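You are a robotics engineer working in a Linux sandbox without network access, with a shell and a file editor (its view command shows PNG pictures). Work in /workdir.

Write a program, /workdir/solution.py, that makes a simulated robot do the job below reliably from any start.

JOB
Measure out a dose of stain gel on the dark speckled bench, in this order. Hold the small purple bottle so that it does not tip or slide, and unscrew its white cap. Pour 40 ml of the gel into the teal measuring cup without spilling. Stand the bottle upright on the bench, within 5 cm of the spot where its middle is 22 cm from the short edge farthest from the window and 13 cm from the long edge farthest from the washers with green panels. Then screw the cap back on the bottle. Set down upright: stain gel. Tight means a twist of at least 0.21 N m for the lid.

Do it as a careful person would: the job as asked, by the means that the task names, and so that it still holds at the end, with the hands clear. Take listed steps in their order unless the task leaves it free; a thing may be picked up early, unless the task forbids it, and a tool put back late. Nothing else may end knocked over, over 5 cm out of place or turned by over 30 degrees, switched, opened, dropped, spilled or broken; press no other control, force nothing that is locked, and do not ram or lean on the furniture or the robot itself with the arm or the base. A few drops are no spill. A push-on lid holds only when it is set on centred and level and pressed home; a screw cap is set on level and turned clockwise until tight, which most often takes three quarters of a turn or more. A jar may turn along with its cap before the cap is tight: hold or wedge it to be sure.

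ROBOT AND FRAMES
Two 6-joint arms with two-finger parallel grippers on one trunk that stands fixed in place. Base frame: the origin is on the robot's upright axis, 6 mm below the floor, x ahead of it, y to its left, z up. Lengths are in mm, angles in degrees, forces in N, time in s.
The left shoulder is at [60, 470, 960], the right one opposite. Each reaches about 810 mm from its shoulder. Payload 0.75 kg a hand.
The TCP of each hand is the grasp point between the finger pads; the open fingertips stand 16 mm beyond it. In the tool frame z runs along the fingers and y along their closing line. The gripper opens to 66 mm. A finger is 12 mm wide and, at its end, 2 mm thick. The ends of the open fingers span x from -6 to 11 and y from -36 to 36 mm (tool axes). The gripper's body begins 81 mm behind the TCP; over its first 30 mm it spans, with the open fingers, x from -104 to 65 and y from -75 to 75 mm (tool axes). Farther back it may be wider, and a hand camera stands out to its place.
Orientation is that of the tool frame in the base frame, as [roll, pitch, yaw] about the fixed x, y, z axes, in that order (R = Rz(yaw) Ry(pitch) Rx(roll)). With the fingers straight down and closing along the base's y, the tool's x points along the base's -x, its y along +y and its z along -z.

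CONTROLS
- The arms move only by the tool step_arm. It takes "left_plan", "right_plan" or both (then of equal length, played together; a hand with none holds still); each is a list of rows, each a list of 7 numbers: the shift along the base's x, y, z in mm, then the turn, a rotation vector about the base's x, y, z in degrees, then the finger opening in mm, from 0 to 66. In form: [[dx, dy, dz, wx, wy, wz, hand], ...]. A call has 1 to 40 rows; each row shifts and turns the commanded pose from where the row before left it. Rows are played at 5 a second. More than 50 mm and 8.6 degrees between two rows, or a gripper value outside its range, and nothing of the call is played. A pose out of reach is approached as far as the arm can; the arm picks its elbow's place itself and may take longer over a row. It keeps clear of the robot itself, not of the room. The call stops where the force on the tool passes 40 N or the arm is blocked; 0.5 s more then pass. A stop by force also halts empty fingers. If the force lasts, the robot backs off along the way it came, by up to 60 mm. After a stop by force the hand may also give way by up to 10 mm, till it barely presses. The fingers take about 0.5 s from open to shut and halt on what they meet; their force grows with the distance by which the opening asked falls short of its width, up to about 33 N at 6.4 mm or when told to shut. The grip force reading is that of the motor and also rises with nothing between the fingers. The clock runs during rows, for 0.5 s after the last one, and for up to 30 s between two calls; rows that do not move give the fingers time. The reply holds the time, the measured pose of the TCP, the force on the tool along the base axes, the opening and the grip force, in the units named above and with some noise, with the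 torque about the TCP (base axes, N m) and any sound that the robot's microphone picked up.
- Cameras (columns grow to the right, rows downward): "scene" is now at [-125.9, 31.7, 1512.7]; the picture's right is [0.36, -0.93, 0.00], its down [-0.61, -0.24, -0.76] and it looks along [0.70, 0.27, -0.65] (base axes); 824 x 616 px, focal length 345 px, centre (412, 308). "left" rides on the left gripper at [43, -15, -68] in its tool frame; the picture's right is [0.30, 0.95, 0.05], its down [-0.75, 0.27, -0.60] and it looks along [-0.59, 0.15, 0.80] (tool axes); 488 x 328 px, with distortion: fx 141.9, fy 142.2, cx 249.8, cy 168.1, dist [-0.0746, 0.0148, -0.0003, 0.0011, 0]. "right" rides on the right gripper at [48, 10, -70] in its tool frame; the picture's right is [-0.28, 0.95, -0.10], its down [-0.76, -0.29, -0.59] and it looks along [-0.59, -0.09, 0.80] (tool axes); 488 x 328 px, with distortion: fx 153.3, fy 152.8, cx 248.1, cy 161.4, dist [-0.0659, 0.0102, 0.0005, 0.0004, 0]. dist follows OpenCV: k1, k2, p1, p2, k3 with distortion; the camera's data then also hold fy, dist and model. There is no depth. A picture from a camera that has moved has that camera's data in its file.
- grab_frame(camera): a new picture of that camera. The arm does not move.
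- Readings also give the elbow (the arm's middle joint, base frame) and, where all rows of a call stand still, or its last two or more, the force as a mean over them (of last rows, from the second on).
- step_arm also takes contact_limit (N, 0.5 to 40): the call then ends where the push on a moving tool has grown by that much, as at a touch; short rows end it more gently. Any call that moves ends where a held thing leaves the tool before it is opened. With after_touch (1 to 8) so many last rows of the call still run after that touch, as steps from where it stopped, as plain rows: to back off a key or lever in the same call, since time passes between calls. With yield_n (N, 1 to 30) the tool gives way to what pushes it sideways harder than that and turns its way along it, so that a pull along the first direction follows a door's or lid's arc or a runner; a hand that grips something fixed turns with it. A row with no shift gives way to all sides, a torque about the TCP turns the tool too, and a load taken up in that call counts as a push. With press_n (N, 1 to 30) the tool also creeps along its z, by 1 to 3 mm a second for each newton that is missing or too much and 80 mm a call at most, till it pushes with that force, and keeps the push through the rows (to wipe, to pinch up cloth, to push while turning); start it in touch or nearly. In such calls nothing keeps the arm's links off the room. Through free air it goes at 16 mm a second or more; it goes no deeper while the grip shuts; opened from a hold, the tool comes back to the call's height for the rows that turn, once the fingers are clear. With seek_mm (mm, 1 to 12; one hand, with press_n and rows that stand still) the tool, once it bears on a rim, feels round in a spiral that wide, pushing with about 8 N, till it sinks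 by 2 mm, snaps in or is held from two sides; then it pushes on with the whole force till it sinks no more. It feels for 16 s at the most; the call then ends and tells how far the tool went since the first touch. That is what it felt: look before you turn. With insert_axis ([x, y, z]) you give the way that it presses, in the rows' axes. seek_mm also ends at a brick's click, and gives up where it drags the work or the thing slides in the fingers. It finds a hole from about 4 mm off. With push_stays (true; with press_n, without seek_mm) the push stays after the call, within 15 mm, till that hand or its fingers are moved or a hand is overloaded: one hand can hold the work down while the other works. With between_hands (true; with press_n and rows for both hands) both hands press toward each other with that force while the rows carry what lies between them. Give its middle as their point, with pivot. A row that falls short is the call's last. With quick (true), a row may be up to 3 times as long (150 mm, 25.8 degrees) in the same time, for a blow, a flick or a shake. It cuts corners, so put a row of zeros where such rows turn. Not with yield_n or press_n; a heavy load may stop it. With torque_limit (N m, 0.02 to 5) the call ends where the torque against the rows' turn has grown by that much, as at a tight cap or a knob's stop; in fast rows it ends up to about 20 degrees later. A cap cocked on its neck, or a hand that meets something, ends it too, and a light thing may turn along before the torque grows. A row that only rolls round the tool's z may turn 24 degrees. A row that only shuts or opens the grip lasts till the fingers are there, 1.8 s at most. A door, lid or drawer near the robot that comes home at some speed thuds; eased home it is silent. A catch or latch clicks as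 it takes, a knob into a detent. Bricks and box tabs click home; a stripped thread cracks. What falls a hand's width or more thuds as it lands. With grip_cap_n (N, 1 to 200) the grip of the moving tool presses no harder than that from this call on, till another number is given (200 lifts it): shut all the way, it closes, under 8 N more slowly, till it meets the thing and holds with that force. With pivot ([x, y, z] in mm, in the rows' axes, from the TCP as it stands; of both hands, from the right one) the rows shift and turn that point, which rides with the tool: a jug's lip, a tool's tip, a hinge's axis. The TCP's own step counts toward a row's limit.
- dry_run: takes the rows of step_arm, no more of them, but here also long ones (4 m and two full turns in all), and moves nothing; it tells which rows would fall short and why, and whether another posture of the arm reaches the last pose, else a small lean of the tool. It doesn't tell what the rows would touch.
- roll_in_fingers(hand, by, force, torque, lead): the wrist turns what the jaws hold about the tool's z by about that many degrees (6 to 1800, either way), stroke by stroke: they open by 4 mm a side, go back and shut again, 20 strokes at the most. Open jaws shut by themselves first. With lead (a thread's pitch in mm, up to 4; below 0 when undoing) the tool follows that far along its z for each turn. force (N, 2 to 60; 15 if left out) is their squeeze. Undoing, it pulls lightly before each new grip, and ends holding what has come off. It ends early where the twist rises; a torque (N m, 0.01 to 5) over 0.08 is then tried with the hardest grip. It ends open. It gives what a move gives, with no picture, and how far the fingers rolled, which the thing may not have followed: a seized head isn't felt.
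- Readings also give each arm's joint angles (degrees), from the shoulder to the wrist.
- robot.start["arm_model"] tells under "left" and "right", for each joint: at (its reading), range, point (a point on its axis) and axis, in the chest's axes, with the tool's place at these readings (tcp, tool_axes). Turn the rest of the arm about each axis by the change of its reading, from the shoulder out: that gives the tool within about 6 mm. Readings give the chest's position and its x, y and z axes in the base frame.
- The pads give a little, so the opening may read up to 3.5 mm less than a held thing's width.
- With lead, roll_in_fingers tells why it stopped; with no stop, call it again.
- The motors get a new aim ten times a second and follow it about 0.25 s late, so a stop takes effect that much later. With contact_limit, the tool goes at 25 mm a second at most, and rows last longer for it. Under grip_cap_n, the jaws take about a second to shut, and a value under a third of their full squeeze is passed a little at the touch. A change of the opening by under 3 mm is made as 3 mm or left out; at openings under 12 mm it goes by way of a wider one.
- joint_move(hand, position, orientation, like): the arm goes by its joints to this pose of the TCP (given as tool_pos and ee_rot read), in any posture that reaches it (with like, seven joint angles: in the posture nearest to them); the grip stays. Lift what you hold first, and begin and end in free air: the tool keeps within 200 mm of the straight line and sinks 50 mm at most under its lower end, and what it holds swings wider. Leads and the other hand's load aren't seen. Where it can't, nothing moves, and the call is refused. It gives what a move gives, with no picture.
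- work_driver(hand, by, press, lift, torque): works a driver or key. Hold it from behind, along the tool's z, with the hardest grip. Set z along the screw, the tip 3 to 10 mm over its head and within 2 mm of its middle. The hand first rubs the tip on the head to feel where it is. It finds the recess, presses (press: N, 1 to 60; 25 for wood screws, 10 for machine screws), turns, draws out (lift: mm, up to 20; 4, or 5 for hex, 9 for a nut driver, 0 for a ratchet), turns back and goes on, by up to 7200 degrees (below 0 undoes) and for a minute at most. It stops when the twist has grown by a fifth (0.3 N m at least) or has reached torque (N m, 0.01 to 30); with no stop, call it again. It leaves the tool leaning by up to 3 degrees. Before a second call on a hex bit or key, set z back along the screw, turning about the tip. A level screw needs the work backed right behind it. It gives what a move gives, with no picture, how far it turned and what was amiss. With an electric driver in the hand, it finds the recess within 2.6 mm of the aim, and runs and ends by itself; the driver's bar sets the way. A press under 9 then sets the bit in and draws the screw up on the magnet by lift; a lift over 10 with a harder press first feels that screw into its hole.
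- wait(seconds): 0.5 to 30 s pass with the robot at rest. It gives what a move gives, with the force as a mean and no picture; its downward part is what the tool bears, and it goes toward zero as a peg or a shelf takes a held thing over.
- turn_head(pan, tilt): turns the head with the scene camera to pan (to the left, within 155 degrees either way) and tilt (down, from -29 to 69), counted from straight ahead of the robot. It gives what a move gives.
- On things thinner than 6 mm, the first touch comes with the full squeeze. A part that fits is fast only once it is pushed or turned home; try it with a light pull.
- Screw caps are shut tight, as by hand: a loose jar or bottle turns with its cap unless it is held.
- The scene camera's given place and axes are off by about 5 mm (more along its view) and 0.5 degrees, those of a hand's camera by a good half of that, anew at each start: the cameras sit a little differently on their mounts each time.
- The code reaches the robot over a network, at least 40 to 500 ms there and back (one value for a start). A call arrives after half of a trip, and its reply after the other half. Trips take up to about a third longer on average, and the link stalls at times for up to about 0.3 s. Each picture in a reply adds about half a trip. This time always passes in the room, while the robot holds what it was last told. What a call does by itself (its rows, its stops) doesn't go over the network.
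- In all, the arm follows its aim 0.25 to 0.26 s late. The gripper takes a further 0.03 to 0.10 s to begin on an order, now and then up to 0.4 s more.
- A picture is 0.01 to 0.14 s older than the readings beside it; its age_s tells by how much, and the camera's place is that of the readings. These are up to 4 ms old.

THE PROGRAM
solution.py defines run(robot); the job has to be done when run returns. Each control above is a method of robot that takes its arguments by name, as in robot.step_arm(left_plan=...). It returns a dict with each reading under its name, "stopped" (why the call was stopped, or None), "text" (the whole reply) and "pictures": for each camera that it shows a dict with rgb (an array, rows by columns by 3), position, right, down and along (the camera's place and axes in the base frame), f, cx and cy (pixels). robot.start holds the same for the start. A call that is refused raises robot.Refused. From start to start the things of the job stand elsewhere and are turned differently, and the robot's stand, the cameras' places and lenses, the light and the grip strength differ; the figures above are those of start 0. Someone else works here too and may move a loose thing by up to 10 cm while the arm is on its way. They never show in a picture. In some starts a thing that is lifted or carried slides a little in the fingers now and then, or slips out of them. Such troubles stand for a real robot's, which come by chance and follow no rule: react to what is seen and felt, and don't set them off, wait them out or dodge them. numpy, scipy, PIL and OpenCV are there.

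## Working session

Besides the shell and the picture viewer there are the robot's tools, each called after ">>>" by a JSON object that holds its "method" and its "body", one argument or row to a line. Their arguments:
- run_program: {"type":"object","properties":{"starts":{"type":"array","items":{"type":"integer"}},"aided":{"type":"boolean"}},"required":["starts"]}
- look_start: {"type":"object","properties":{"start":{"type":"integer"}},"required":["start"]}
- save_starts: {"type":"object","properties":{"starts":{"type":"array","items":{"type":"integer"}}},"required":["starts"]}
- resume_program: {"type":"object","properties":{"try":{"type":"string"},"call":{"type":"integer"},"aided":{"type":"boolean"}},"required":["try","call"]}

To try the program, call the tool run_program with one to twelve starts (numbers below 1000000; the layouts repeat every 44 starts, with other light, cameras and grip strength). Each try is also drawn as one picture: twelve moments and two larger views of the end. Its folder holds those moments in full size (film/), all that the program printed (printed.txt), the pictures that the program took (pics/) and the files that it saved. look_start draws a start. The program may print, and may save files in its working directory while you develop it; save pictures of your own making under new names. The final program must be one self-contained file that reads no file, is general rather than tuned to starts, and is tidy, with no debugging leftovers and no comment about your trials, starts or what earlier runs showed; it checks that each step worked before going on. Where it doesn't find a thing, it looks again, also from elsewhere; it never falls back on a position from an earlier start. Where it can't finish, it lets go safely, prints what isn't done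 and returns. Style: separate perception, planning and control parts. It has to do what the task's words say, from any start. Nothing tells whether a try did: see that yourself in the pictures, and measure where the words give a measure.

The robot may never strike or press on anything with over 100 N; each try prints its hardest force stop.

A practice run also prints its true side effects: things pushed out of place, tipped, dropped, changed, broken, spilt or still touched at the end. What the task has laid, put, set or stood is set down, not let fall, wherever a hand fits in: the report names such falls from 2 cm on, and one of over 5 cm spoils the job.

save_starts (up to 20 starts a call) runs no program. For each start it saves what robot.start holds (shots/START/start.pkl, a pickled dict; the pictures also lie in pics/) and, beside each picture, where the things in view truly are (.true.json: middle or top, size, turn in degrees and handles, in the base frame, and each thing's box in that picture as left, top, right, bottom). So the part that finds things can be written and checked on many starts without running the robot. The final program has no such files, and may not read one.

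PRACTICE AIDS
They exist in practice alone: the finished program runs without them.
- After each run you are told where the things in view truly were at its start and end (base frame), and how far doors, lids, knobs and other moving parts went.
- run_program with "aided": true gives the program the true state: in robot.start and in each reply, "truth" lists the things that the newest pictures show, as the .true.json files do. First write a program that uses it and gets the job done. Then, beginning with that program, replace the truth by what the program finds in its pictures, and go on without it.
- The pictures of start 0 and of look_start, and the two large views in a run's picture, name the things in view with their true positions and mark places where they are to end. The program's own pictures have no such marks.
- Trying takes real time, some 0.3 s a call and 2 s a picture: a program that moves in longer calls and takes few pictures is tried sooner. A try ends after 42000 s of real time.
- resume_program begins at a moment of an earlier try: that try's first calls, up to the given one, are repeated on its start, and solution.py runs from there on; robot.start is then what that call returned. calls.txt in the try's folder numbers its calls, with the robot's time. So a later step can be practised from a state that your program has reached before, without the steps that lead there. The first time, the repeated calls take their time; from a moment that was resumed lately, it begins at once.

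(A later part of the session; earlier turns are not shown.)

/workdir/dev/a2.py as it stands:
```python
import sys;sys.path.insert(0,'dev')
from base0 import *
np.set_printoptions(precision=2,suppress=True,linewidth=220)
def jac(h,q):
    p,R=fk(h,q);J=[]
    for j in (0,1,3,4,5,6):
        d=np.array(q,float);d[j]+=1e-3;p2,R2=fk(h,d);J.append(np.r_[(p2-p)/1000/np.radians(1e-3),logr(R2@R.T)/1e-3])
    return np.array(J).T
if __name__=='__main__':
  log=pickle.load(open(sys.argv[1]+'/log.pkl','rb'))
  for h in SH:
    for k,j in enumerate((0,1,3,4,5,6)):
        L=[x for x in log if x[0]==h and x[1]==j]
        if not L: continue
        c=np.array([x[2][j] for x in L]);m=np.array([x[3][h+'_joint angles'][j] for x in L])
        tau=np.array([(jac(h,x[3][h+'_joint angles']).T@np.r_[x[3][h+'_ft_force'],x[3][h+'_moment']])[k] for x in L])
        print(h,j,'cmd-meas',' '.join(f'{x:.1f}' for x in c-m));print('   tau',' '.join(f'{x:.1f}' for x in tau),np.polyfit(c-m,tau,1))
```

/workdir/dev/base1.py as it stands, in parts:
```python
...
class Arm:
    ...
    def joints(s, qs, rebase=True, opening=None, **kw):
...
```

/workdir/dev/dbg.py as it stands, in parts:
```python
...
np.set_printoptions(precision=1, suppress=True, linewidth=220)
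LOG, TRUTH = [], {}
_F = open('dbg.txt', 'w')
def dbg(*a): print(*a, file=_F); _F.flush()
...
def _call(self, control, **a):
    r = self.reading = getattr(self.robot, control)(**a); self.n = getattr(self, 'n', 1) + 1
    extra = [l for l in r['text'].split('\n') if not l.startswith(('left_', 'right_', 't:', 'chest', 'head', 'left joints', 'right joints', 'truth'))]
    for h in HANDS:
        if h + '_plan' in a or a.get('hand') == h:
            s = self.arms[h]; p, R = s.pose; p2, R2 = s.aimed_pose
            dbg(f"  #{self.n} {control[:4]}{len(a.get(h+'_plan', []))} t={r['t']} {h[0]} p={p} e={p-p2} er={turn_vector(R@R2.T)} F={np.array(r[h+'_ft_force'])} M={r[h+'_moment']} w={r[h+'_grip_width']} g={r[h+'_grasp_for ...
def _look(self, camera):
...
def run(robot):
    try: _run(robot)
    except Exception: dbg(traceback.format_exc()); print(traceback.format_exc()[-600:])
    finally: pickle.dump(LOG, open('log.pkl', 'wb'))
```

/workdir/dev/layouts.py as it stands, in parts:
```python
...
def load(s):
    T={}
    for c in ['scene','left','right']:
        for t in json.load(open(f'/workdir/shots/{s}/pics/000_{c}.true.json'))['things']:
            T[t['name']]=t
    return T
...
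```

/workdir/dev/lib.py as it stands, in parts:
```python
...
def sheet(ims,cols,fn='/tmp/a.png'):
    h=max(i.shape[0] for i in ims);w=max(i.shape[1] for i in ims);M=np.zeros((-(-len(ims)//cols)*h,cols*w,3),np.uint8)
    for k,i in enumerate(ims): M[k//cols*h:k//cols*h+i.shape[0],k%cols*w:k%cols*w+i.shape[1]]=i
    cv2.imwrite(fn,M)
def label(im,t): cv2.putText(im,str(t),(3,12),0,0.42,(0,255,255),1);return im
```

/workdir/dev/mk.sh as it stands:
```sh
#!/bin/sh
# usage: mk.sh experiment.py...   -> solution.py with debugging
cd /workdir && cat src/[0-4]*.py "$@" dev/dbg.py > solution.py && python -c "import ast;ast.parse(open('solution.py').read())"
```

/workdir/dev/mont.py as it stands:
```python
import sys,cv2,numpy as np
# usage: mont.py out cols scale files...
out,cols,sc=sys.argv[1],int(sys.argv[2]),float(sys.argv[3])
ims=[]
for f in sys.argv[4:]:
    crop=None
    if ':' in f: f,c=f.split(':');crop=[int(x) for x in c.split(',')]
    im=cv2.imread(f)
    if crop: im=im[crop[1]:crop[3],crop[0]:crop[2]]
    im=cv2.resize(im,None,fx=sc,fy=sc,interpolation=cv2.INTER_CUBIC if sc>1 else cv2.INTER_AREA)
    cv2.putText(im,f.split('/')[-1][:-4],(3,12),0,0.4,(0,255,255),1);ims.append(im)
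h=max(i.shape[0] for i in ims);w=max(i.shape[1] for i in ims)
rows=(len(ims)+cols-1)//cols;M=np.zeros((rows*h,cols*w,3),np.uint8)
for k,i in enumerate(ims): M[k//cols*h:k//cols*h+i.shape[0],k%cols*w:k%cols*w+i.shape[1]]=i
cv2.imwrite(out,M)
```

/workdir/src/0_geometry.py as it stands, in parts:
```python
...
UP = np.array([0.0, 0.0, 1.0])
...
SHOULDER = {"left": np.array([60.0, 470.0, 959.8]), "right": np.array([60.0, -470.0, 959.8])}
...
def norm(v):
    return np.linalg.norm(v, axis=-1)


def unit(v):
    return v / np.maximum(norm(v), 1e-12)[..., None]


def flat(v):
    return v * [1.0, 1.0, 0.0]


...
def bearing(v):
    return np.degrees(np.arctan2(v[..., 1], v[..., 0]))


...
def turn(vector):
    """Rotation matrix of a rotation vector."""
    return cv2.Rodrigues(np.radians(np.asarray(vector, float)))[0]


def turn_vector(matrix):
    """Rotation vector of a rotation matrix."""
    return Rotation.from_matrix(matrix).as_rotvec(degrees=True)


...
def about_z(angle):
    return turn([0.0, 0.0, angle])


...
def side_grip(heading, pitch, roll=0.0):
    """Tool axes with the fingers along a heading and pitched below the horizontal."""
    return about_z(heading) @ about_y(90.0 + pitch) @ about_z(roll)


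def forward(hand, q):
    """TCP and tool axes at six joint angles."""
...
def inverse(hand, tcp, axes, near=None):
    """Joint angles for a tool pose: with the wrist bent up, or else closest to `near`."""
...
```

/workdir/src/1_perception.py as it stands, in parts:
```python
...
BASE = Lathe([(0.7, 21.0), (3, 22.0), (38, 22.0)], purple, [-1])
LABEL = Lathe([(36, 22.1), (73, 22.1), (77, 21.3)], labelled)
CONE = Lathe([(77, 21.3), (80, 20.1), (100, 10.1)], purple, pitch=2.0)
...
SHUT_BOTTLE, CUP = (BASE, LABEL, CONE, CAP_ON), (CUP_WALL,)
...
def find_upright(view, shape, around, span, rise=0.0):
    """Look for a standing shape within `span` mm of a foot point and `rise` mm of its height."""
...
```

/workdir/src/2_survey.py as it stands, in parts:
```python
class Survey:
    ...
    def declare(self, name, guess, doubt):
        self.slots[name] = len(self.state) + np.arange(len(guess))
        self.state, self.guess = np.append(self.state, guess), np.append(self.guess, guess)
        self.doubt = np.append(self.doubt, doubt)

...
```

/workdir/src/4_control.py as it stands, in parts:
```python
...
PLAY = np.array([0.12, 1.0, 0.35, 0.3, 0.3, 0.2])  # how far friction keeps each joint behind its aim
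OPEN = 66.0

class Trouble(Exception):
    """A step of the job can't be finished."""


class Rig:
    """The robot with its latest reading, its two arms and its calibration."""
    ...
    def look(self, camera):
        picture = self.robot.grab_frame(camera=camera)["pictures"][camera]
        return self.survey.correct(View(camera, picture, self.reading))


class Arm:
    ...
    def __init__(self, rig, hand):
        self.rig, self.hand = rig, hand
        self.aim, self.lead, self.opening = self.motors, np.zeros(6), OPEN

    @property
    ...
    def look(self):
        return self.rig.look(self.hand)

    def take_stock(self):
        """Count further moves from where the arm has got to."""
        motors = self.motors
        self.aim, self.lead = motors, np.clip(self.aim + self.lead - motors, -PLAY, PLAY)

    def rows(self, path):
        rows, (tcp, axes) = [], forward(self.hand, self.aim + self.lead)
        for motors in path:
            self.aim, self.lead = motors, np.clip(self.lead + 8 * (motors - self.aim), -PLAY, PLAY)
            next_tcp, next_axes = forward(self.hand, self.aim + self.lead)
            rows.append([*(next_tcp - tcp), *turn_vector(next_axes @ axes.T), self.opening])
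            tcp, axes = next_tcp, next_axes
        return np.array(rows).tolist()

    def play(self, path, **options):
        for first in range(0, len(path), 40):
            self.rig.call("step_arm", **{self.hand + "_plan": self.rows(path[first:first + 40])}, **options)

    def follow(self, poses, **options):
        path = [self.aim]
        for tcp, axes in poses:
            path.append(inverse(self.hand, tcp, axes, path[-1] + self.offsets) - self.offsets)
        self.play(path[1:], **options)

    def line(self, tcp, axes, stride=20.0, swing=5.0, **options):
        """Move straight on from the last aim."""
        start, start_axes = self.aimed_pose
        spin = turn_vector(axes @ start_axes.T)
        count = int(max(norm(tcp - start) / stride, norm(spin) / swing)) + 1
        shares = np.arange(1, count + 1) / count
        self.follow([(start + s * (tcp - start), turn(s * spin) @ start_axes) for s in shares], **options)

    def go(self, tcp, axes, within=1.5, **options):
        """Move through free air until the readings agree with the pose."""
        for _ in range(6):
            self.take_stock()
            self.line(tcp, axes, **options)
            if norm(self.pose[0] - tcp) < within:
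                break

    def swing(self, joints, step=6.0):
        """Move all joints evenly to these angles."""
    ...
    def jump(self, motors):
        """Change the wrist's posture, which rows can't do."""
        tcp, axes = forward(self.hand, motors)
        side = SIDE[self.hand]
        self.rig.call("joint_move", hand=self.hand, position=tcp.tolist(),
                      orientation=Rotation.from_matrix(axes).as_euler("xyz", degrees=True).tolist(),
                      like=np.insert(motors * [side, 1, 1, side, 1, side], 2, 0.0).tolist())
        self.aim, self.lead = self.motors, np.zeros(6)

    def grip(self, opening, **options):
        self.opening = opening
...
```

```bash
cd /workdir; sed -e 's/ F=.*M=\[[^]]*\]//' -e "s/('mea.*//" runs/009_start0/dbg.txt | cut -c1-200 | grep -v "step1 \|STATE"
```

```text
  #2 look scene ('sta', [497.0, -44.0, 950.0], 31.0, 0, '') ('lid', [497.0, -44.0, 1006.0], 31.0, 0, '') 
  #3 step16 t=5.6 l p=[ 467.5  470.  1130.1] e=[-0.3  0.   0.2] er=[ 0.4  0.5 -1.1] w=65.9 g=0.1 q=[  1. -25. 125.  -7.  13.   8.]  
  #4 join0 t=7.2 l p=[ 476.2  471.7 1195.1] e=[ 8.4  1.7 65.2] er=[ -0.  -26.4   0.3] w=65.9 g=0.0 q=[  0. -25. 130.  -0. -19.   0.]  
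  #5 step15 t=10.9 r p=[ 468.5 -470.1 1131.1] e=[ 0.7 -0.1  1.2] er=[0.3 0.3 1. ] w=65.9 g=0.0 q=[ -1. -25. 124.   9.  13.  -9.]  
  #6 join0 t=12.4 r p=[ 476.5 -471.4 1195.1] e=[ 8.7 -1.4 65.2] er=[  0.  -26.4  -0.3] w=65.9 g=0.0 q=[ -0. -25. 130.   1. -19.  -1.]  
  #8 look scene ('sta', [497.0, -44.0, 950.0], 31.0, 0, '') 
scene [497.2 -40.5 892.8] [630.   -6.3 897.2] [495.3 -40.5] [633.1  -6.4] 893.8403945919626
  #9 look left ('sta', [497.0, -44.0, 950.0], 31.0, 0, '') 
  #10 step14 t=18.8 l p=[ 402.5   62.  1099.8] e=[ -2.  -4. -14.] er=[ 0.8  0.7 -0.2] w=65.9 g=0.1 q=[-50.   1. 116.  -1. -21.   1.]  
  #11 look left ('sta', [497.0, -44.0, 950.0], 31.0, 0, '') ('lid', [497.0, -44.0, 1006.0], 31.0, 0, '') 
  #12 step13 t=22.5 l p=[ 419.9    1.7 1061.9] e=[  2.9  -2.2 -11.9] er=[1.6 0.4 1. ] w=65.9 g=0.2 q=[-63.  17.  95. -86. -33.   6.]  
  #13 look left ('sta', [497.0, -44.0, 950.0], 31.0, 0, '') ('lid', [497.0, -44.0, 1006.0], 31.0, 0, '') 
  #14 step12 t=26.0 l p=[ 414.7   -5.5 1032.4] e=[  1.3  -2.4 -11.4] er=[0.8 0.7 0.1] w=65.9 g=0.2 q=[ -65.   21.   91. -100.  -38.   85.]  
  #15 look left ('sta', [497.0, -44.0, 950.0], 31.0, 0, '') ('lid', [497.0, -44.0, 1006.0], 31.0, 0, '') 
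  #16 step9 t=29.0 l p=[ 425.4   40.6 1052.4] e=[  1.5  -2.6 -11.4] er=[ 0.7  1.4 -0.3] w=65.9 g=0.1 q=[-49.  10. 111.   2. -19.  -2.]  
  #17 look left ('sta', [497.0, -44.0, 950.0], 31.0, 0, '') ('lid', [497.0, -44.0, 1006.0], 31.0, 0, '') 
  #18 step8 t=31.6 l p=[ 471.1   45.8 1042.7] e=[-0.2 -0.4 -1.1] er=[-0.5  0.9 -0.4] w=65.9 g=0.1 q=[-34.  20.  91. 100. -39. -85.]  
  #19 look left ('sta', [497.0, -44.0, 950.0], 31.0, 0, '') ('lid', [497.0, -44.0, 1006.0], 31.0, 0, '') 
  #20 step12 t=35.1 l p=[ 467.5   43.3 1071.4] e=[ 3.7 -0.5 -2.4] er=[ 0.7  0.9 -0.9] w=65.9 g=0.0 q=[-36.  16.  94.  88. -34.  -8.]  
  #21 look left ('sta', [497.0, -44.0, 950.0], 31.0, 0, '') ('lid', [497.0, -44.0, 1006.0], 31.0, 0, '') 
bottle (array([483.8, -53.2, 886. ]), np.float64(0.69))
cup (array([622.5, -24.5, 885.5]), np.float64(0.78))
bottle (array([484.7, -54.2, 887. ]), np.float64(0.53))
cup (array([620.3, -23.2, 888.4]), np.float64(0.93))
bottle (array([487.7, -56. , 886.6]), np.float64(0.55))
cup (array([620.9, -24.6, 885.5]), np.float64(0.94))
bottle (array([484.4, -55.4, 886.9]), np.float64(0.5))
cup (array([619.1, -23. , 886.4]), np.float64(0.88))
bottle (array([483.1, -51.8, 885.1]), np.float64(0.5))
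cup (array([619. , -20.5, 885.7]), np.float64(0.82))
bottle (array([483.6, -50.5, 883.6]), np.float64(0.55))
cup None
left [ 1.4  0.1  0.2  0.   0.1  0.1  0.9 -0.4  0.5 -2.2  0.4  5.4] [494.  -42.3] [629.6  -8.7] 887.21786460633
  #22 step14 t=41.2 l p=[ 402.6   66.  1096.8] e=[-1.8 -0.   3. ] er=[ 1.7 -0.2  1.1] w=65.9 g=0.0 q=[-51.   2. 116.  -4. -22.   1.]  
  #23 look right ('sta', [497.0, -44.0, 950.0], 31.0, 0, '') ('lid', [497.0, -44.0, 1006.0], 31.0, 0, '') 
  #24 step11 t=44.5 r p=[ 393.9 -139.2 1094.7] e=[ -0.4   1.4 -12.5] er=[-0.7  0.7  0.1] w=65.9 g=0.1 q=[ 45.  -9. 129.   0. -24.  -0.]  
  #25 look right ('sta', [497.0, -44.0, 950.0], 31.0, 0, '') ('lid', [497.0, -44.0, 1006.0], 31.0, 0, '') 
  #26 step13 t=48.3 r p=[ 456.5 -121.2 1059.5] e=[ 1.1  2.4 -7.7] er=[-0.8  1.6  1.2] w=65.9 g=0.2 q=[ 29.   7. 110. -81. -36.  -2.]  
  #27 look right ('sta', [497.0, -44.0, 950.0], 31.0, 0, '') ('lid', [497.0, -44.0, 1006.0], 31.0, 0, '') 
  #28 step12 t=51.7 r p=[ 465.2 -125.  1028.4] e=[ 2.6  1.7 -8.8] er=[-1.1  0.2 -0.3] w=65.9 g=0.1 q=[ 27.  11. 106. -94. -38.  75.]  
  #29 look right ('sta', [497.0, -44.0, 950.0], 31.0, 0, '') ('lid', [497.0, -44.0, 1006.0], 31.0, 0, '') 
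  #30 step8 t=54.4 r p=[ 419.1 -119.1 1056.1] e=[ 3.4  0.4 -1.1] er=[-0.8 -0.3  0.2] w=65.9 g=0.0 q=[ 44.  -0. 125.  -1. -24.   0.]  
  #31 look right ('sta', [497.0, -44.0, 950.0], 31.0, 0, '') ('lid', [497.0, -44.0, 1006.0], 31.0, 0, '') 
  #32 step8 t=57.0 r p=[ 407.8  -72.4 1029.1] e=[-1.4  0.1 -8.1] er=[-1.   0.2 -0.3] w=65.9 g=0.1 q=[ 63.  11. 107.  93. -40. -75.]  
  #33 look right ('sta', [497.0, -44.0, 950.0], 31.0, 0, '') ('lid', [497.0, -44.0, 1006.0], 31.0, 0, '') 
  #34 step12 t=60.4 r p=[ 412.9  -77.4 1064.4] e=[ 0.7  2.4 -2.8] er=[-1.   0.7 -0.7] w=65.9 g=0.1 q=[ 61.   6. 110.  81. -36.   2.]  
  #35 look right ('sta', [497.0, -44.0, 950.0], 31.0, 0, '') ('lid', [497.0, -44.0, 1006.0], 31.0, 0, '') 
bottle (array([498.5, -27.9, 884.4]), np.float64(0.67))
cup (array([568.9, -31.7, 901.9]), np.float64(0.64))
bottle (array([489.2, -37. , 883.9]), np.float64(0.69))
cup (array([596. ,  16.4, 903.5]), np.float64(0.25))
bottle (array([486.9, -39. , 884.3]), np.float64(0.54))
cup (array([623.2,  -5.2, 884.1]), np.float64(0.79))
bottle (array([490.7, -35.7, 884.8]), np.float64(0.52))
cup (array([623.4,  -4.7, 887.8]), np.float64(0.77))
bottle (array([493. , -37. , 886.5]), np.float64(0.48))
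cup None
bottle (array([494. , -36.9, 887. ]), np.float64(0.58))
cup (array([684.6,  12.9, 868.5]), np.float64(0.41))
right [-1.1  1.4 -0.9  0.1  0.   0.   0.1  0.  -0.   0.3  0.9 -1.5] [493.  -41.2] [629.   -8.3] 886.7170322465871
  #36 step13 t=66.4 r p=[ 393.4 -140.8 1090.6] e=[-0.9 -0.2  3.4] er=[0.2 1.1 0.9] w=65.9 g=0.0 q=[ 44.  -9. 130.  -4. -26.   6.]  
  #37 step6 t=68.3 r p=[ 459.5 -130.7 1015.7] e=[-2.3 -5.1 -1. ] er=[-0.2  0.5  0.3] w=65.9 g=0.1 q=[ 25.  14. 114. -68. -50.  50.]  
  #38 step4 t=70.0 r p=[472.6 -87.9 953.3] e=[-3.   0.1 -1.4] er=[0.  0.1 0.6] w=65.9 g=0.1 q=[ 29.  27. 109. -58. -50.  39.]  
  #39 look right ('sta', [497.0, -44.0, 950.0], 31.0, 0, '') ('lid', [497.0, -44.0, 1006.0], 31.0, 0, '') 
pre [492.2 -40.3 886.2] 0.5630954198577145
  #40 step6 t=72.4 r p=[493.9 -40.3 952.5] e=[ 1.7 -0.1 -0.7] er=[ 0.5  0.1 -0. ] w=65.9 g=0.0 q=[ 34.  33.  98. -56. -45.  42.]  
  #44 look right ('sta', [497.0, -44.0, 950.0], 31.0, 0, '') ('lid', [497.0, -44.0, 1006.0], 31.0, 0, '') 
at [492.3 -40.  885.8] 0.5977911663437768
  #45 step2 t=76.8 r p=[492.5 -41.3 953. ] e=[ 0.3 -1.1 -0.2] er=[ 0.1 -0.  -0. ] w=40.6 g=33.4 q=[ 34.  32.  98. -57. -45.  41.]  
  #46 look right ('sta', [498.0, -44.0, 950.0], 31.0, 0, '') ('lid', [497.0, -44.0, 1006.0], 31.0, 0, '') 
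held [493.1 -40.2 886.7] 0.5394248801649165 [-1.  -0.1  1. ]
  #47 step8 t=79.4 l p=[ 478.6   51.9 1046.8] e=[-5.4  2.5  0.7] er=[-0.6  1.5  0.1] w=65.9 g=0.1 q=[-30.  28.  89.  80. -58. -68.]  
  #48 step4 t=80.9 l p=[ 490.1    4.3 1007.5] e=[ 2.  -0.3  0.3] er=[-0.1  0.4 -0.5] w=65.9 g=0.0 q=[-34.  37.  80.  77. -55. -65.]  
  #49 look left ('sta', [498.0, -44.0, 950.0], 31.0, 0, '') ('lid', [497.0, -44.0, 1006.0], 31.0, 0, '') 
pre [494.4 -41.  886.3] 0.5130020380674569
  #50 step5 t=83.3 l p=[ 494.5  -41.3 1002.3] e=[ 0.1 -0.3 -5. ] er=[ 0.2 -0.4  0.2] w=49.9 g=0.0 q=[-38.  43.  71.  78. -50. -68.]  
  #54 look left ('sta', [498.0, -44.0, 950.0], 31.0, 0, '') ('lid', [497.0, -44.0, 1006.0], 31.0, 0, '') 
at [ 494.1  -40.3 1006.8] [ 0.   0.4 57. ] 0.5250081747648182
  #55 step2 t=87.8 l p=[ 494.5  -42.2 1007. ] e=[ 0.1 -1.2 -0.3] er=[-0.3  0.1 -0.1] w=22.4 g=33.3 q=[-38.  43.  70.  78. -50. -69.]  
  #56 step12 t=91.1 l p=[ 491.8  -44.1 1009. ] e=[-2.6 -3.2  1.7] er=[ 1.6 -0.6 -0.4] w=22.4 g=33.2 q=[-61.  38.  78. -61. -40.  50.]  
  #57 look left ('sta', [496.0, -44.0, 951.0], 34.0, 2, '') ('lid', [495.0, -46.0, 1009.0], 91.0, 2, '') 
turned [ 491.3  -43.  1007.9] [-0.6 -0.7 57. ] 0.31294139230194856 [ 1.2  0.8 -0.9] [491.4 -40.2 954.8]
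  #58 look right ('sta', [496.0, -44.0, 951.0], 34.0, 2, '') ('lid', [495.0, -46.0, 1009.0], 91.0, 2, '') 
  #59 step2 t=93.0 l p=[ 494.5  -41.6 1009.6] e=[ 0.  -0.6  2.3] er=[ 1.9 -0.8  0.1] w=50.2 g=0.1 q=[-60.  38.  78. -61. -40.  50.]  
  #60 step12 t=96.1 l p=[ 494.4  -41.8 1010.9] e=[ 0.  -0.9  3.6] er=[-0.7  2.4  0.2] w=50.2 g=0.0 q=[-38.  42.  70.  78. -50. -71.]  
  #62 look left ('sta', [498.0, -46.0, 951.0], 34.0, 2, '') ('lid', [497.0, -48.0, 1008.0], 90.0, 2, '') 
at [ 493.7  -43.2 1007.7] [-1.  -0.3 57. ] 0.5542507070552392
  #63 step2 t=98.8 l p=[ 493.6  -41.2 1005.7] e=[-0.8 -0.3 -1.6] er=[ 0.5 -0.  -0.3] w=23.7 g=32.7 q=[-38.  42.  71.  79. -50. -69.]  
  #64 step12 t=101.9 l p=[ 490.2  -45.6 1006. ] e=[-4.3 -4.7 -1.2] er=[ 2.2 -0.6 -1.1] w=23.7 g=33.0 q=[-61.  38.  79. -60. -39.  49.]  
  #65 look left ('sta', [498.0, -47.0, 951.0], 33.0, 3, '') ('lid', [498.0, -50.0, 1009.0], 149.0, 3, '') 
turned [ 495.8  -42.7 1012. ] [ 1.1  1.5 57. ] 0.22439843842386503 [-6.1  5.3  3.3] [493.6 -42.4 954.9]
  #66 look right ('sta', [498.0, -47.0, 951.0], 33.0, 3, '') ('lid', [498.0, -50.0, 1009.0], 149.0, 3, '') 
  #67 step2 t=103.8 l p=[ 494.6  -41.4 1006.1] e=[ 0.2 -0.4 -1.2] er=[ 2.3 -0.4 -0.2] w=49.9 g=0.0 q=[-60.  38.  79. -61. -40.  50.]  
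  #68 step12 t=107.0 l p=[ 494.8  -41.7 1012.5] e=[ 0.4 -0.7  5.2] er=[-0.9  2.4  0.3] w=49.9 g=0.0 q=[-38.  42.  70.  78. -50. -71.]  
  #70 look left ('sta', [498.0, -47.0, 951.0], 33.0, 3, '') ('lid', [497.0, -50.0, 1008.0], 150.0, 3, '') 
at [ 493.7  -44.4 1007.3] [-0.9 -1.2 57. ] 0.5243431551478067
  #71 step2 t=110.0 l p=[ 494.2  -41.  1007.2] e=[-0.2 -0.  -0.1] er=[ 0.1  0.2 -0.2] w=24.0 g=32.4 q=[-38.  43.  70.  79. -50. -69.]  
  #72 step12 t=113.2 l p=[ 488.6  -46.4 1008. ] e=[-5.8 -5.4  0.7] er=[ 2.4 -0.9 -1.3] w=24.0 g=33.4 q=[-61.  38.  79. -60. -39.  50.]  
  #73 look left ('sta', [499.0, -48.0, 951.0], 33.0, 4, '') ('lid', [499.0, -52.0, 1009.0], -152.0, 4, '') 
turned [ 491.3  -41.  1011.7] [ 0.7  1.2 57. ] 0.20038040673894794 [-3.4  6.1 -0.2] [494.3 -43.5 954.4]
  #74 look right ('sta', [499.0, -48.0, 951.0], 33.0, 4, '') ('lid', [499.0, -52.0, 1009.0], -152.0, 4, '') 
  #75 step2 t=115.1 l p=[ 492.4  -42.9 1007.6] e=[-2.  -1.9  0.3] er=[ 1.9 -0.6 -0.4] w=49.9 g=0.1 q=[-60.  38.  79. -61. -40.  49.]  
  #76 step12 t=118.2 l p=[ 494.4  -41.  1009.7] e=[ 0.  -0.   2.4] er=[-0.5  2.4  0.6] w=49.9 g=0.0 q=[-38.  42.  71.  78. -50. -71.]  
  #78 look left ('sta', [498.0, -47.0, 951.0], 33.0, 3, '') ('lid', [498.0, -51.0, 1009.0], -150.0, 3, '') 
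at [ 493.7  -44.9 1007.6] [-1.2 -0.7 57. ] 0.46664836345255234
  #79 step2 t=120.8 l p=[ 493.6  -41.2 1006.2] e=[-0.8 -0.3 -1.1] er=[ 0.2 -0.1 -0.4] w=24.3 g=32.9 q=[-38.  43.  70.  79. -50. -69.]  
  #80 step12 t=124.0 l p=[ 488.5  -46.6 1006.3] e=[-5.9 -5.7 -0.9] er=[ 2.4 -1.  -1.4] w=24.3 g=33.0 q=[-61.  38.  79. -60. -39.  49.]  
  #81 look left ('sta', [499.0, -48.0, 951.0], 33.0, 4, '') ('lid', [499.0, -52.0, 1010.0], -91.0, 4, '') 
turned [ 491.8  -42.7 1011. ] [ 0.6  0.  57. ] 0.18919257934494288 [-4.6  5.2  0.8] [494.2 -43.3 954.5]
  #82 look right ('sta', [499.0, -48.0, 951.0], 33.0, 4, '') ('lid', [499.0, -52.0, 1010.0], -91.0, 4, '') 
  #83 step2 t=126.0 l p=[ 493.9  -41.4 1006.4] e=[-0.5 -0.4 -0.9] er=[ 2.2 -0.8 -0.1] w=50.2 g=0.1 q=[-60.  38.  79. -61. -40.  50.]  
  #84 step12 t=129.1 l p=[ 494.1  -41.  1006.9] e=[-0.3 -0.  -0.4] er=[-0.3  2.5 -0. ] w=50.2 g=0.1 q=[-38.  43.  70.  78. -50. -72.]  
  #86 look left ('sta', [498.0, -48.0, 951.0], 33.0, 3, '') ('lid', [498.0, -51.0, 1010.0], -91.0, 3, '') 
at [ 493.6  -44.1 1007.3] [-1.  -0.5 57. ] 0.4340182482630497
  #87 step2 t=131.7 l p=[ 494.5  -41.5 1006.1] e=[ 0.1 -0.5 -1.2] er=[ 0.   0.1 -0.2] w=24.0 g=33.2 q=[-38.  43.  70.  78. -50. -69.]  
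  #88 step12 t=134.8 l p=[ 488.8  -47.  1006.6] e=[-5.6 -6.  -0.6] er=[ 2.4 -0.7 -1.3] w=24.0 g=32.7 q=[-61.  38.  79. -60. -39.  50.]  
  #89 look left ('sta', [500.0, -49.0, 951.0], 33.0, 4, '') ('lid', [500.0, -53.0, 1010.0], -31.0, 5, '') 
turned [ 497.9  -42.6 1004.3] [-1.2 -0.1 57. ] 0.10723424865088838 [2.1 7.8 6.5] [495.  -44.5 954.4]
  #90 look right ('sta', [500.0, -49.0, 951.0], 33.0, 4, '') ('lid', [500.0, -53.0, 1010.0], -31.0, 5, '') 
  #91 step2 t=136.9 l p=[ 493.9  -43.  1006.6] e=[-0.6 -2.1 -0.7] er=[ 2.1 -0.4 -0.3] w=49.9 g=0.0 q=[-60.  38.  78. -61. -40.  50.]  
  #92 step12 t=140.1 l p=[ 494.8  -40.6 1007.7] e=[0.3 0.3 0.4] er=[-0.6  2.4  0.3] w=49.9 g=0.1 q=[-38.  42.  71.  78. -50. -71.]  
  #94 look left ('sta', [499.0, -48.0, 951.0], 33.0, 4, '') ('lid', [497.0, -52.0, 1010.0], -28.0, 4, '') 
at [ 493.3  -44.6 1007.2] [-1.6 -0.4 57. ] 0.4285008583172113
  #95 step2 t=142.7 l p=[ 494.1  -41.  1006. ] e=[-0.3 -0.  -1.2] er=[ 0.4  0.  -0.1] w=24.0 g=32.4 q=[-38.  42.  71.  79. -50. -69.]  
  #96 step12 t=145.8 l p=[ 488.4  -46.9 1007.3] e=[-6.  -5.9  0. ] er=[ 2.  -0.6 -1.3] w=24.0 g=33.4 q=[-61.  38.  79. -60. -39.  49.]  
  #97 look left ('sta', [500.0, -49.0, 951.0], 33.0, 4, '') ('lid', [501.0, -54.0, 1012.0], 30.0, 5, '') 
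turned [ 500.5  -44.1 1006.9] [-0.6 -1.  57. ] 0.13025473785476963 [-0.2  7.7  9.6] [495.6 -44.8 954.5]
  #98 look right ('sta', [500.0, -49.0, 951.0], 33.0, 4, '') ('lid', [501.0, -54.0, 1012.0], 30.0, 5, '') 
  #99 step2 t=147.8 l p=[ 493.5  -43.  1007.4] e=[-1.  -2.1  0.1] er=[ 1.7 -0.3 -0.4] w=49.9 g=0.0 q=[-60.  38.  78. -61. -40.  50.]  
  #100 step12 t=150.8 l p=[ 494.5  -40.2 1009. ] e=[0.  0.8 1.7] er=[-0.7  2.4  0.6] w=49.9 g=0.0 q=[-38.  42.  71.  77. -50. -71.]  
  #102 look left ('sta', [498.0, -48.0, 951.0], 33.0, 4, '') ('lid', [497.0, -52.0, 1010.0], 35.0, 4, '') 
at [ 493.4  -44.  1007.4] [-1.3 -0.1 57. ] 0.41897378982427164
  #103 step2 t=153.4 l p=[ 494.   -41.2 1007.1] e=[-0.4 -0.2 -0.2] er=[ 0.1 -0.1 -0.7] w=24.3 g=33.2 q=[-38.  43.  70.  79. -51. -70.]  
  #104 step12 t=156.5 l p=[ 488.1  -46.  1007.1] e=[-6.3 -5.  -0.2] er=[ 1.8 -0.7 -1.3] w=24.0 g=33.3 q=[-61.  38.  79. -60. -40.  49.]  
  #105 look left ('sta', [499.0, -48.0, 951.0], 33.0, 4, '') ('lid', [499.0, -52.0, 1011.0], 95.0, 5, '') 
turned [ 495.7  -41.9 1003.6] [-0.3  0.2 57. ] 0.12515010852592343 [3.3 6.9 5.3] [494.3 -43.8 954.2]
  #106 look right ('sta', [499.0, -48.0, 951.0], 33.0, 4, '') ('lid', [499.0, -52.0, 1010.0], 95.0, 5, '') 
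  #107 step2 t=158.4 l p=[ 493.5  -41.1 1006.8] e=[-0.9 -0.1 -0.5] er=[ 1.7 -0.3 -0.1] w=50.2 g=0.1 q=[-60.  38.  79. -61. -40.  49.]  
  #108 step12 t=161.6 l p=[ 494.8  -40.4 1006.4] e=[ 0.4  0.6 -0.9] er=[-0.3  2.3 -0. ] w=50.2 g=0.1 q=[-38.  43.  70.  78. -50. -71.]  
  #110 look left ('sta', [498.0, -48.0, 951.0], 33.0, 4, '') ('lid', [498.0, -52.0, 1010.0], 97.0, 4, '') 
at [ 493.6  -44.4 1007.2] [-1.1 -0.2 57. ] 0.4264513160331348
  #111 step2 t=164.2 l p=[ 494.6  -41.7 1006.1] e=[ 0.2 -0.7 -1.2] er=[-0.   0.4 -0. ] w=24.0 g=32.8 q=[-38.  43.  70.  78. -50. -69.]  
  #112 step12 t=167.3 l p=[ 489.   -46.5 1006.7] e=[-5.4 -5.6 -0.6] er=[ 2.2 -0.7 -1.4] w=24.0 g=33.2 q=[-61.  38.  79. -60. -39.  49.]  
  #113 look left ('sta', [499.0, -49.0, 951.0], 33.0, 4, '') ('lid', [500.0, -53.0, 1011.0], 155.0, 5, '') 
turned [ 499.7  -42.5 1004.2] [ 0.1  0.1 57. ] 0.15132085920808314 [2.1 8.2 8. ] [494.8 -44.3 954.3]
  #114 look right ('sta', [499.0, -49.0, 951.0], 33.0, 4, '') ('lid', [500.0, -53.0, 1011.0], 155.0, 5, '') 
  #115 step2 t=169.3 l p=[ 494.5  -41.2 1006.4] e=[ 0.  -0.2 -0.9] er=[ 1.9 -0.5 -0.1] w=49.9 g=0.1 q=[-60.  38.  79. -61. -40.  50.]  
  #116 step12 t=172.6 l p=[ 494.2  -40.9 1007.4] e=[-0.2  0.1  0.1] er=[-0.4  2.4  0.2] w=49.9 g=0.0 q=[-38.  42.  71.  78. -50. -71.]  
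  #118 look left ('sta', [498.0, -48.0, 951.0], 34.0, 4, '') ('lid', [498.0, -52.0, 1010.0], 157.0, 4, '') 
at [ 494.1  -44.9 1007.9] [-1.1  0.2 57. ] 0.4368272154655836
  #119 step2 t=175.3 l p=[ 495.3  -41.6 1006.6] e=[ 0.9 -0.6 -0.7] er=[ 0.1 -0.  -0.3] w=24.3 g=33.0 q=[-38.  43.  70.  79. -50. -70.]  
  #120 step12 t=178.5 l p=[ 489.4  -46.6 1007.3] e=[-5.  -5.6  0. ] er=[ 1.9 -0.6 -1.2] w=24.3 g=33.0 q=[-61.  38.  79. -60. -39.  49.]  
  #121 look left ('sta', [499.0, -49.0, 951.0], 33.0, 4, '') ('lid', [500.0, -53.0, 1011.0], -145.0, 5, '') 
turned [ 501.8  -41.5 1006.3] [-0.2  0.8 57. ] 0.11751181621628051 [0.6 9.9 9.1] [494.8 -44.3 954.1]
  #122 look right ('sta', [499.0, -49.0, 951.0], 33.0, 4, '') ('lid', [500.0, -52.0, 1011.0], -145.0, 5, '') 
  #123 step2 t=180.4 l p=[ 493.5  -42.7 1007.1] e=[-0.9 -1.7 -0.2] er=[ 1.6 -0.4 -0.4] w=50.2 g=0.0 q=[-60.  38.  79. -61. -40.  49.]  
  #124 step12 t=183.6 l p=[ 495.3  -40.6 1008.3] e=[0.9 0.4 1. ] er=[-0.5  2.   0.4] w=50.2 g=0.0 q=[-38.  42.  71.  78. -50. -71.]  
  #125 look scene ('sta', [498.0, -48.0, 951.0], 34.0, 3, '') ('lid', [498.0, -51.0, 1010.0], -140.0, 3, '') 
```

```bash
cd /workdir && sed -n '3,5p;41,42p;118,120p' runs/009_start0/calls.txt | cut -c1-250; grep STATE runs/009_start0/dbg.txt | cut -c1-80; cd runs/009_start0; python ../../dev/mont.py /tmp/a.png 3 1.0 pics/054_left.png pics/057_left.png pics/058_right.png pics/118_left.png pics/121_left.png pics/122_right.png
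```

```text
3 5.6 s step_arm
4 7.2 s joint_move
5 10.9 s step_arm
41 73.3 s step_arm
42 74.2 s step_arm
118 173.8 s grab_frame
119 175.3 s step_arm
120 178.5 s step_arm
STATE 49 [1.7327050828364086, 0.5098305039079123, -0.2975969016345839, 0.0226237[ WARN:0@0.006] global loadsave.cpp:275 findDecoder imread_('pics/054_left.png'): can't open/read file: check file path/integrity
Traceback (most recent call last):
  File "/workdir/runs/009_start0/../../dev/mont.py", line 10, in <module>
    im=cv2.resize(im,None,fx=sc,fy=sc,interpolation=cv2.INTER_CUBIC if sc>1 else cv2.INTER_AREA)
cv2.error: OpenCV(4.12.0) /io/opencv/modules/imgproc/src/resize.cpp:4208: error: (-215:Assertion failed) !ssize.empty() in function 'resize'
```

View /tmp/a.png

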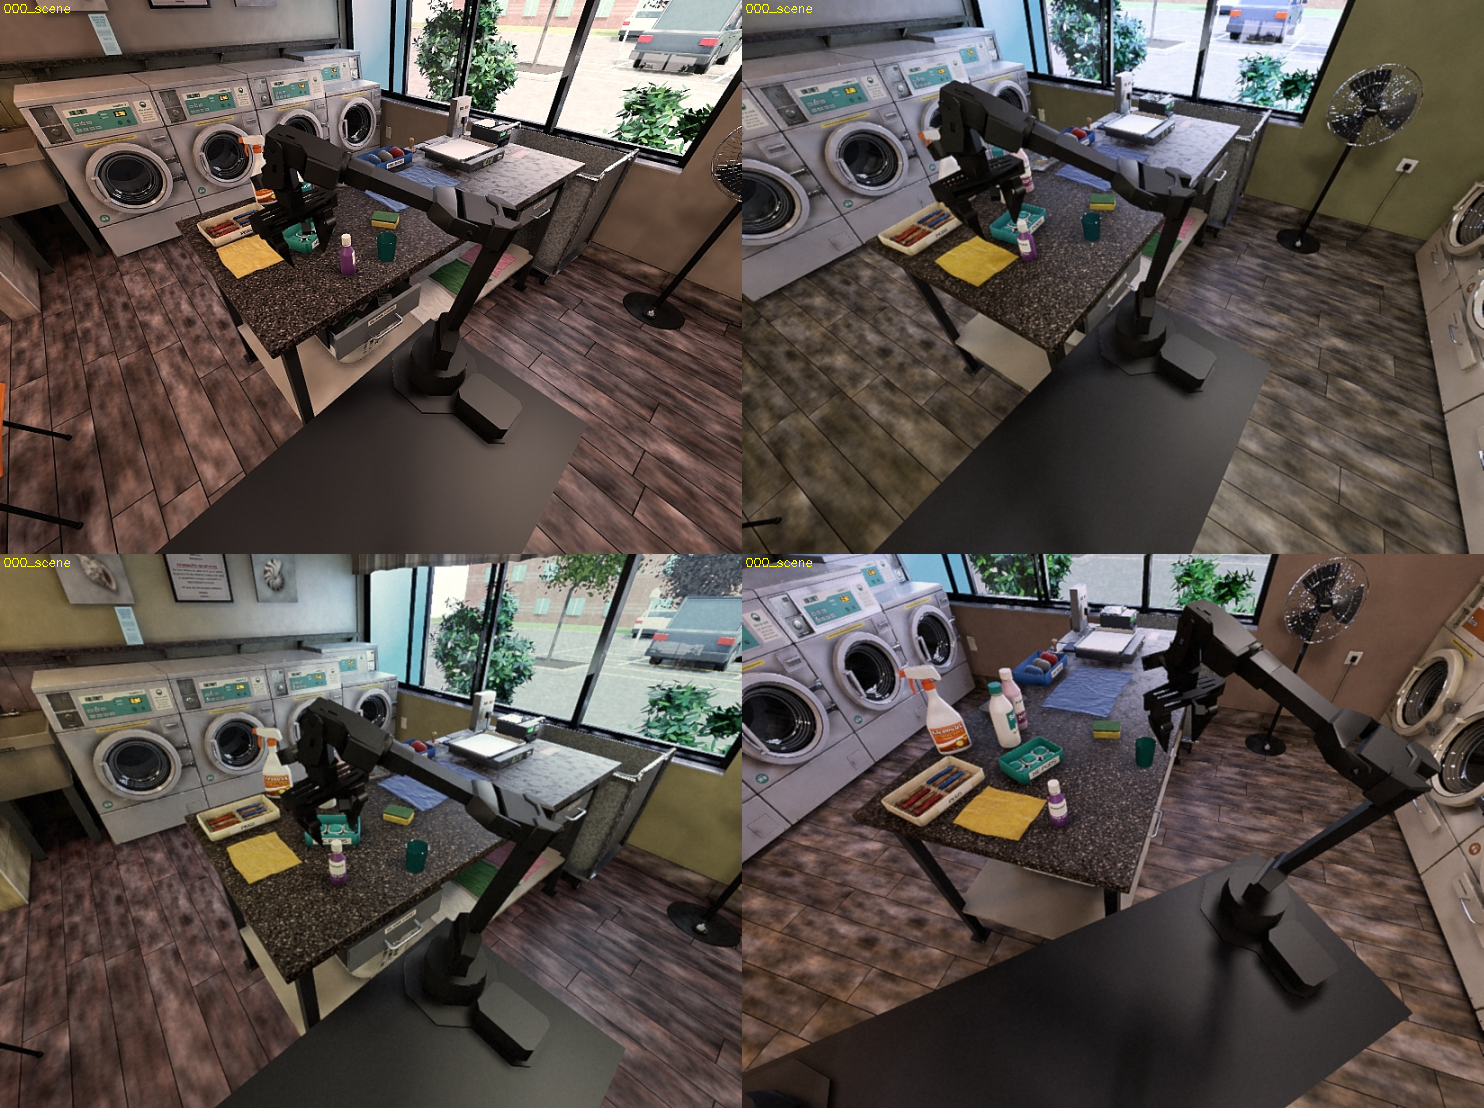

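```bash
cd /workdir && ls runs/009_start0/pics | head -12 | tr '\n' ' '; ls runs/005_start0 runs/006_start0; cat dev/a1.py dev/e2.py; cat > dev/vw.py <<'EOF'
from lib import *
# usage: vw.py run cols scale n[:x0,y0,x1,y1] ...
L={l['n']:l for l in pickle.load(open(glob.glob(f'/workdir/runs/{sys.argv[1]}*/log.pkl')[0],'rb'))};ims=[];sc=float(sys.argv[3])
for a in sys.argv[4:] or list(map(str,L)):
    n,*c=a.split(':');l=L[int(n)];im=l['r']['pictures'][l['cam']]['rgb'][:,:,::-1]
    if c: x0,y0,x1,y1=map(int,c[0].split(','));im=im[y0:y1,x0:x1]
    if l['cam']!='scene': im=im[::-1,::-1]
    elif not c: im=im[144:472,168:656]
    ims.append(label(cv2.resize(np.ascontiguousarray(im),None,fx=sc,fy=sc,interpolation=cv2.INTER_CUBIC if sc>1 else cv2.INTER_AREA),f"{n} {l['cam']}"))
sheet(ims,int(sys.argv[2]))
EOF
cd dev; rm /tmp/a.png; python vw.py 009 3 0.9 54 57 58 118 121 122
```

```text
000_left.json 000_left.png 000_right.json 000_right.png 000_scene.json 000_scene.png 002_scene.json 002_scene.png 010_scene.json 010_scene.png 011_left.json 011_left.png runs/005_start0:
calls.txt
film
film.png
pics
printed.txt
solution.py

runs/006_start0:
calls.txt
film
film.png
log.pkl
pics
printed.txt
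solution.py
import sys;sys.path.insert(0,'dev')
from a2 import *
from scipy.optimize import least_squares
def cam_R(p): 
    R=np.array([p['right'],p['down'],p['along']]).T;u,s,v=np.linalg.svd(R);return u@v
def proj(p,X,R=None,t=None):
    R=cam_R(p) if R is None else R;t=p['position'] if t is None else t
    c=(np.asarray(X,float)-t)@R;x=c[...,0]/c[...,2];y=c[...,1]/c[...,2]
    if 'dist' in p:
        k1,k2,p1,p2,k3=p['dist'];r=x*x+y*y;g=1+k1*r+k2*r*r
        x,y=x*g+2*p1*x*y+p2*(r+2*x*x),y*g+p1*(r+2*y*y)+2*p2*x*y
    return np.stack([p['f']*x+p['cx'],p.get('fy',p['f'])*y+p['cy']],-1)
if __name__=='__main__':
  log=pickle.load(open(sys.argv[1]+'/log.pkl','rb'));out=[]
  for r in log:
    (c,p),=r['pictures'].items()
    im=cv2.resize(p['rgb'][:,:,::-1],None,fx=3,fy=3,interpolation=cv2.INTER_CUBIC)
    a=np.linspace(0,2*np.pi,30)
    for t in r['truth']:
        if t['name'] in('stain gel bottle','measuring cup','lid'):
            print(c,t)
            for z in t['foot_top_z']:
                for u in proj(p,np.c_[t['centre'][0]+t['size'][1]/2*np.cos(a),t['centre'][1]+t['size'][1]/2*np.sin(a),a*0+z]):
                    cv2.circle(im,tuple((u*3).astype(int)),1,(0,255,0),-1)
        if 'corners' in t:
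            for u in proj(p,t['corners']): cv2.circle(im,tuple(np.clip(u*3,-1e4,1e4).astype(int)),4,(0,0,255),-1)
    out.append(im[0:700,500:1300] if c!='scene' else im[600:1300,1400:1750])
  cv2.imwrite('/tmp/a.png',np.hstack(out))

def run(robot):
    log = []
    for h, q0 in (('left', [30, 20, 0, 60, 20, 45, 0]), ('right', [30, 45, 0, 45, -20, -40, 0])):
        qs = np.array(robot.start['arm_model'][h]['at']); p, R = fk(h, qs)
        q = np.array(q0, float); rows = []
        for k in range(1, 26):
            p2, R2 = fk(h, qs+(q-qs)*k/25); rows.append([*(p2-p), *logr(R2@R.T), 66]); p, R = p2, R2
        r = robot.step_arm(**{h+'_plan': rows})
        log.append((h, -1, q.copy(), r))
        for j in (0, 1, 3, 4, 5, 6):
            st = 0.5 if j in (1, 3) else 0.3
            for d in [4, st, st, st] + [-st]*12 + [-4, -st, -st, 0, 4, 4, -4, -4, 4]:
                q[j] += d; p2, R2 = fk(h, q); n = 2 if abs(d) > 1 else 1
                r = robot.step_arm(**{h+'_plan': [[*((p2-p)/n), *(logr(R2@R.T)/n), 66]]*n}); p, R = p2, R2
                log.append((h, j, q.copy(), r))
        pickle.dump(log, open('log.pkl', 'wb'))
```

View /tmp/a.png

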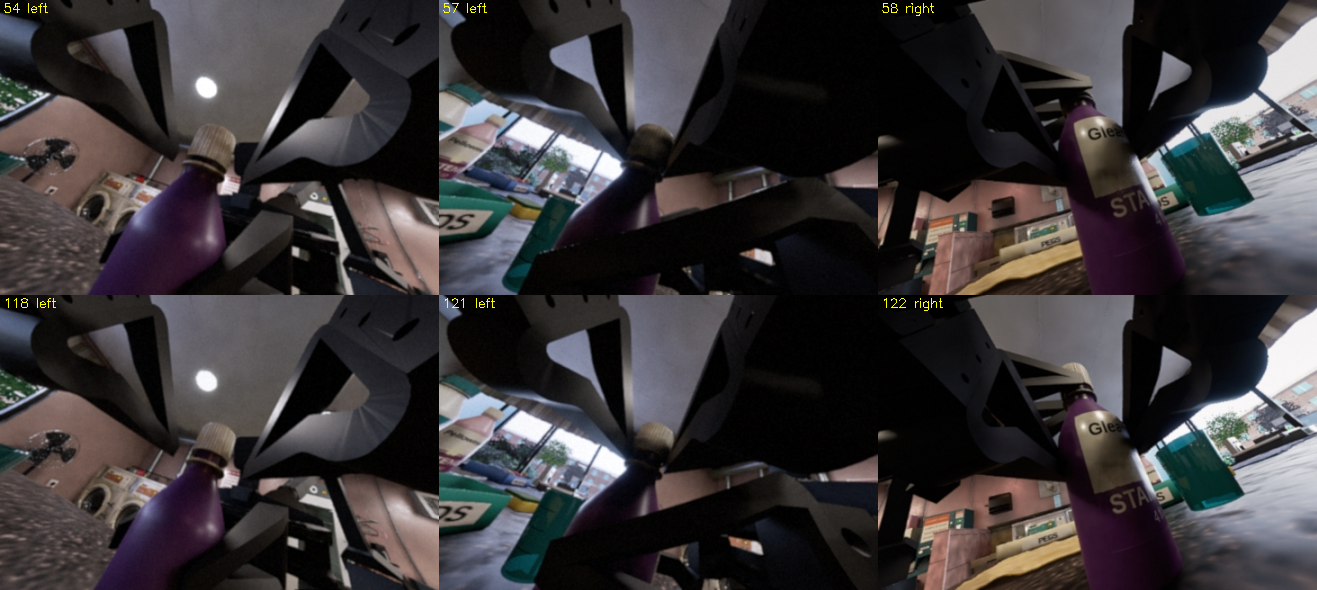

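```bash
cd /workdir && python - <<'EOF'
p='src/4_control.py';s=open(p).read()
s=s.replace('''        self.aim, self.lead, self.opening = self.motors, np.zeros(6), OPEN
''','''        self.aim = self.command = self.motors
        self.lead, self.opening = np.zeros(6), OPEN
''')
a=s.index('    def rows(self');b=s.index('    def play(')
s=s[:a]+'''    def rows(self, path):
        rows = []
        for motors in path:
            lead = np.clip(self.lead + 8 * (motors - self.aim), -PLAY, PLAY)
            command = self.command + (motors + lead - droop(motors)) - (self.aim + self.lead - droop(self.aim))
            (tcp, axes), (next_tcp, next_axes) = forward(self.hand, self.command), forward(self.hand, command)
            rows.append([*(next_tcp - tcp), *turn_vector(next_axes @ axes.T), self.opening])
            self.aim, self.lead, self.command = motors, lead, command
        return np.array(rows).tolist()

'''+s[b:]
s=s.replace('''        self.aim, self.lead = self.motors, np.zeros(6)

    def grip''','''        self.command, self.aim, self.lead = motors, motors + droop(motors), np.zeros(6)

    def grip''')
s=s.replace('''class Trouble(''','''def droop(motors):
    """How far the arm's weight bends its joints."""
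    return np.array([0.0, 1.4 / 600, 0.0, 0.0, 0.0, 0.0]) * norm(flat(forward("left", motors)[0] - SHOULDER["left"]))


class Trouble(''')
open(p,'w').write(s)
p='dev/dbg.py';s=open(p).read()
s=s.replace("LOG, TRUTH = [], {}","LOG, TRUTH, MOV = [], {}, []")
s=s.replace("            dbg(f\"  #{self.n} {control","            MOV.append(dict(n=self.n, h=h, rows=len(a.get(h+'_plan', [])), cmd=s.command, aim=s.aim, lead=s.lead, q=s.motors, r={k: x for k, x in r.items() if k not in ('text', 'truth', 'pictures')}))\n            dbg(f\"  #{self.n} {control")
s=s.replace("finally: pickle.dump(LOG, open('log.pkl', 'wb'))","finally: pickle.dump(LOG, open('log.pkl', 'wb')); pickle.dump(MOV, open('mov.pkl', 'wb'))")
open(p,'w').write(s)
st=[l for l in open('runs/009_start0/dbg.txt') if l.startswith('STATE')][0]
open('dev/st9.py','w').write('\n\nST='+st[st.index('['):st.index(']')+1]+'''
def resume(robot):
    rig = Rig(robot); S = rig.survey
    S.declare('bottle', [0, 0], [100, 100]); S.declare('cup', [0, 0], [100, 100]); S.state = np.array(ST)
    for a in rig.arms.values():
        a.command = a.motors - droop(a.motors); a.opening = 0 if rig.reading[a.hand + '_grasp_force'] > 10 else round(a.width)
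    return rig, S, rig.arms['right'], rig.arms['left']
''')
EOF
cat > dev/e6.py <<'EOF'

def run(robot):
    rig, S, A, B = resume(robot)
    p, R = B.pose; y = bearing(R[:, 2]); R = side_grip(y, 5); c = np.array([493.8, -46., 1009.])
    B.go(c, R, stride=10); B.look(); B.grip(0); B.look(); B.take_stock()
    for dz in (6, 14, 40):
        B.line(c + dz * UP, R, stride=4); B.look(); A.look()
    C = np.r_[S['cup'], S.height]
    B.go(c + 60 * UP - 120 * unit(flat(R[:, 2])), R, within=10)
    R2 = side_grip(-35, 25, -70); B.swing(inverse('left', C + 150 * UP - 100 * unit(flat(R2[:, 2])), R2))
    s = find_upright(B.look(), CUP, C, 30, 6); dbg('cup', s and (s.foot, s.score))
    A.grip(OPEN); A.look(); A.grip(0)
    v = A.look(); s = find_upright(v, (BASE, LABEL, CONE), np.r_[S['bottle'], S.height], 20, 6); p, R = A.pose
    lip = (s.foot + 128 * UP - p) @ R; dbg('bottle', s.foot, s.score, lip)
    s = find_upright(v, CUP, C, 30, 6); dbg('cup', s and (s.foot, s.score)); C = s.foot
    A.take_stock(); A.line(p + 50 * UP, R, stride=8); A.look()
    yaw = bearing(C - SHOULDER['right']) + 10; f = about_z(yaw)[:, 0]; side = np.cross(f, UP)
    def pose(t):
        R = turn(f * t) @ side_grip(yaw, 10)
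        z = np.interp(t, [0, 45, 60, 75, 90, 120], [178, 135, 120, 110, 100, 97])
        return C + z * UP - np.interp(t, [0, 45, 70], [90, 15, 5]) * side - R @ lip, R
    A.go(*pose(0), within=5)
    A.follow([pose(t) for t in np.arange(4, 57, 4)]); A.go(*pose(56), within=3)
    for t in range(60, 101, 4):
        A.follow([pose(t - 2), pose(t)]); A.look(); B.look()
        if t % 8 == 0: rig.look('scene')
    A.follow([pose(t) for t in np.arange(95, -1, -5)]); A.look(); B.look(); rig.look('scene')
EOF
dev/mk.sh dev/st9.py dev/e6.py
```

```text
(no output)
```

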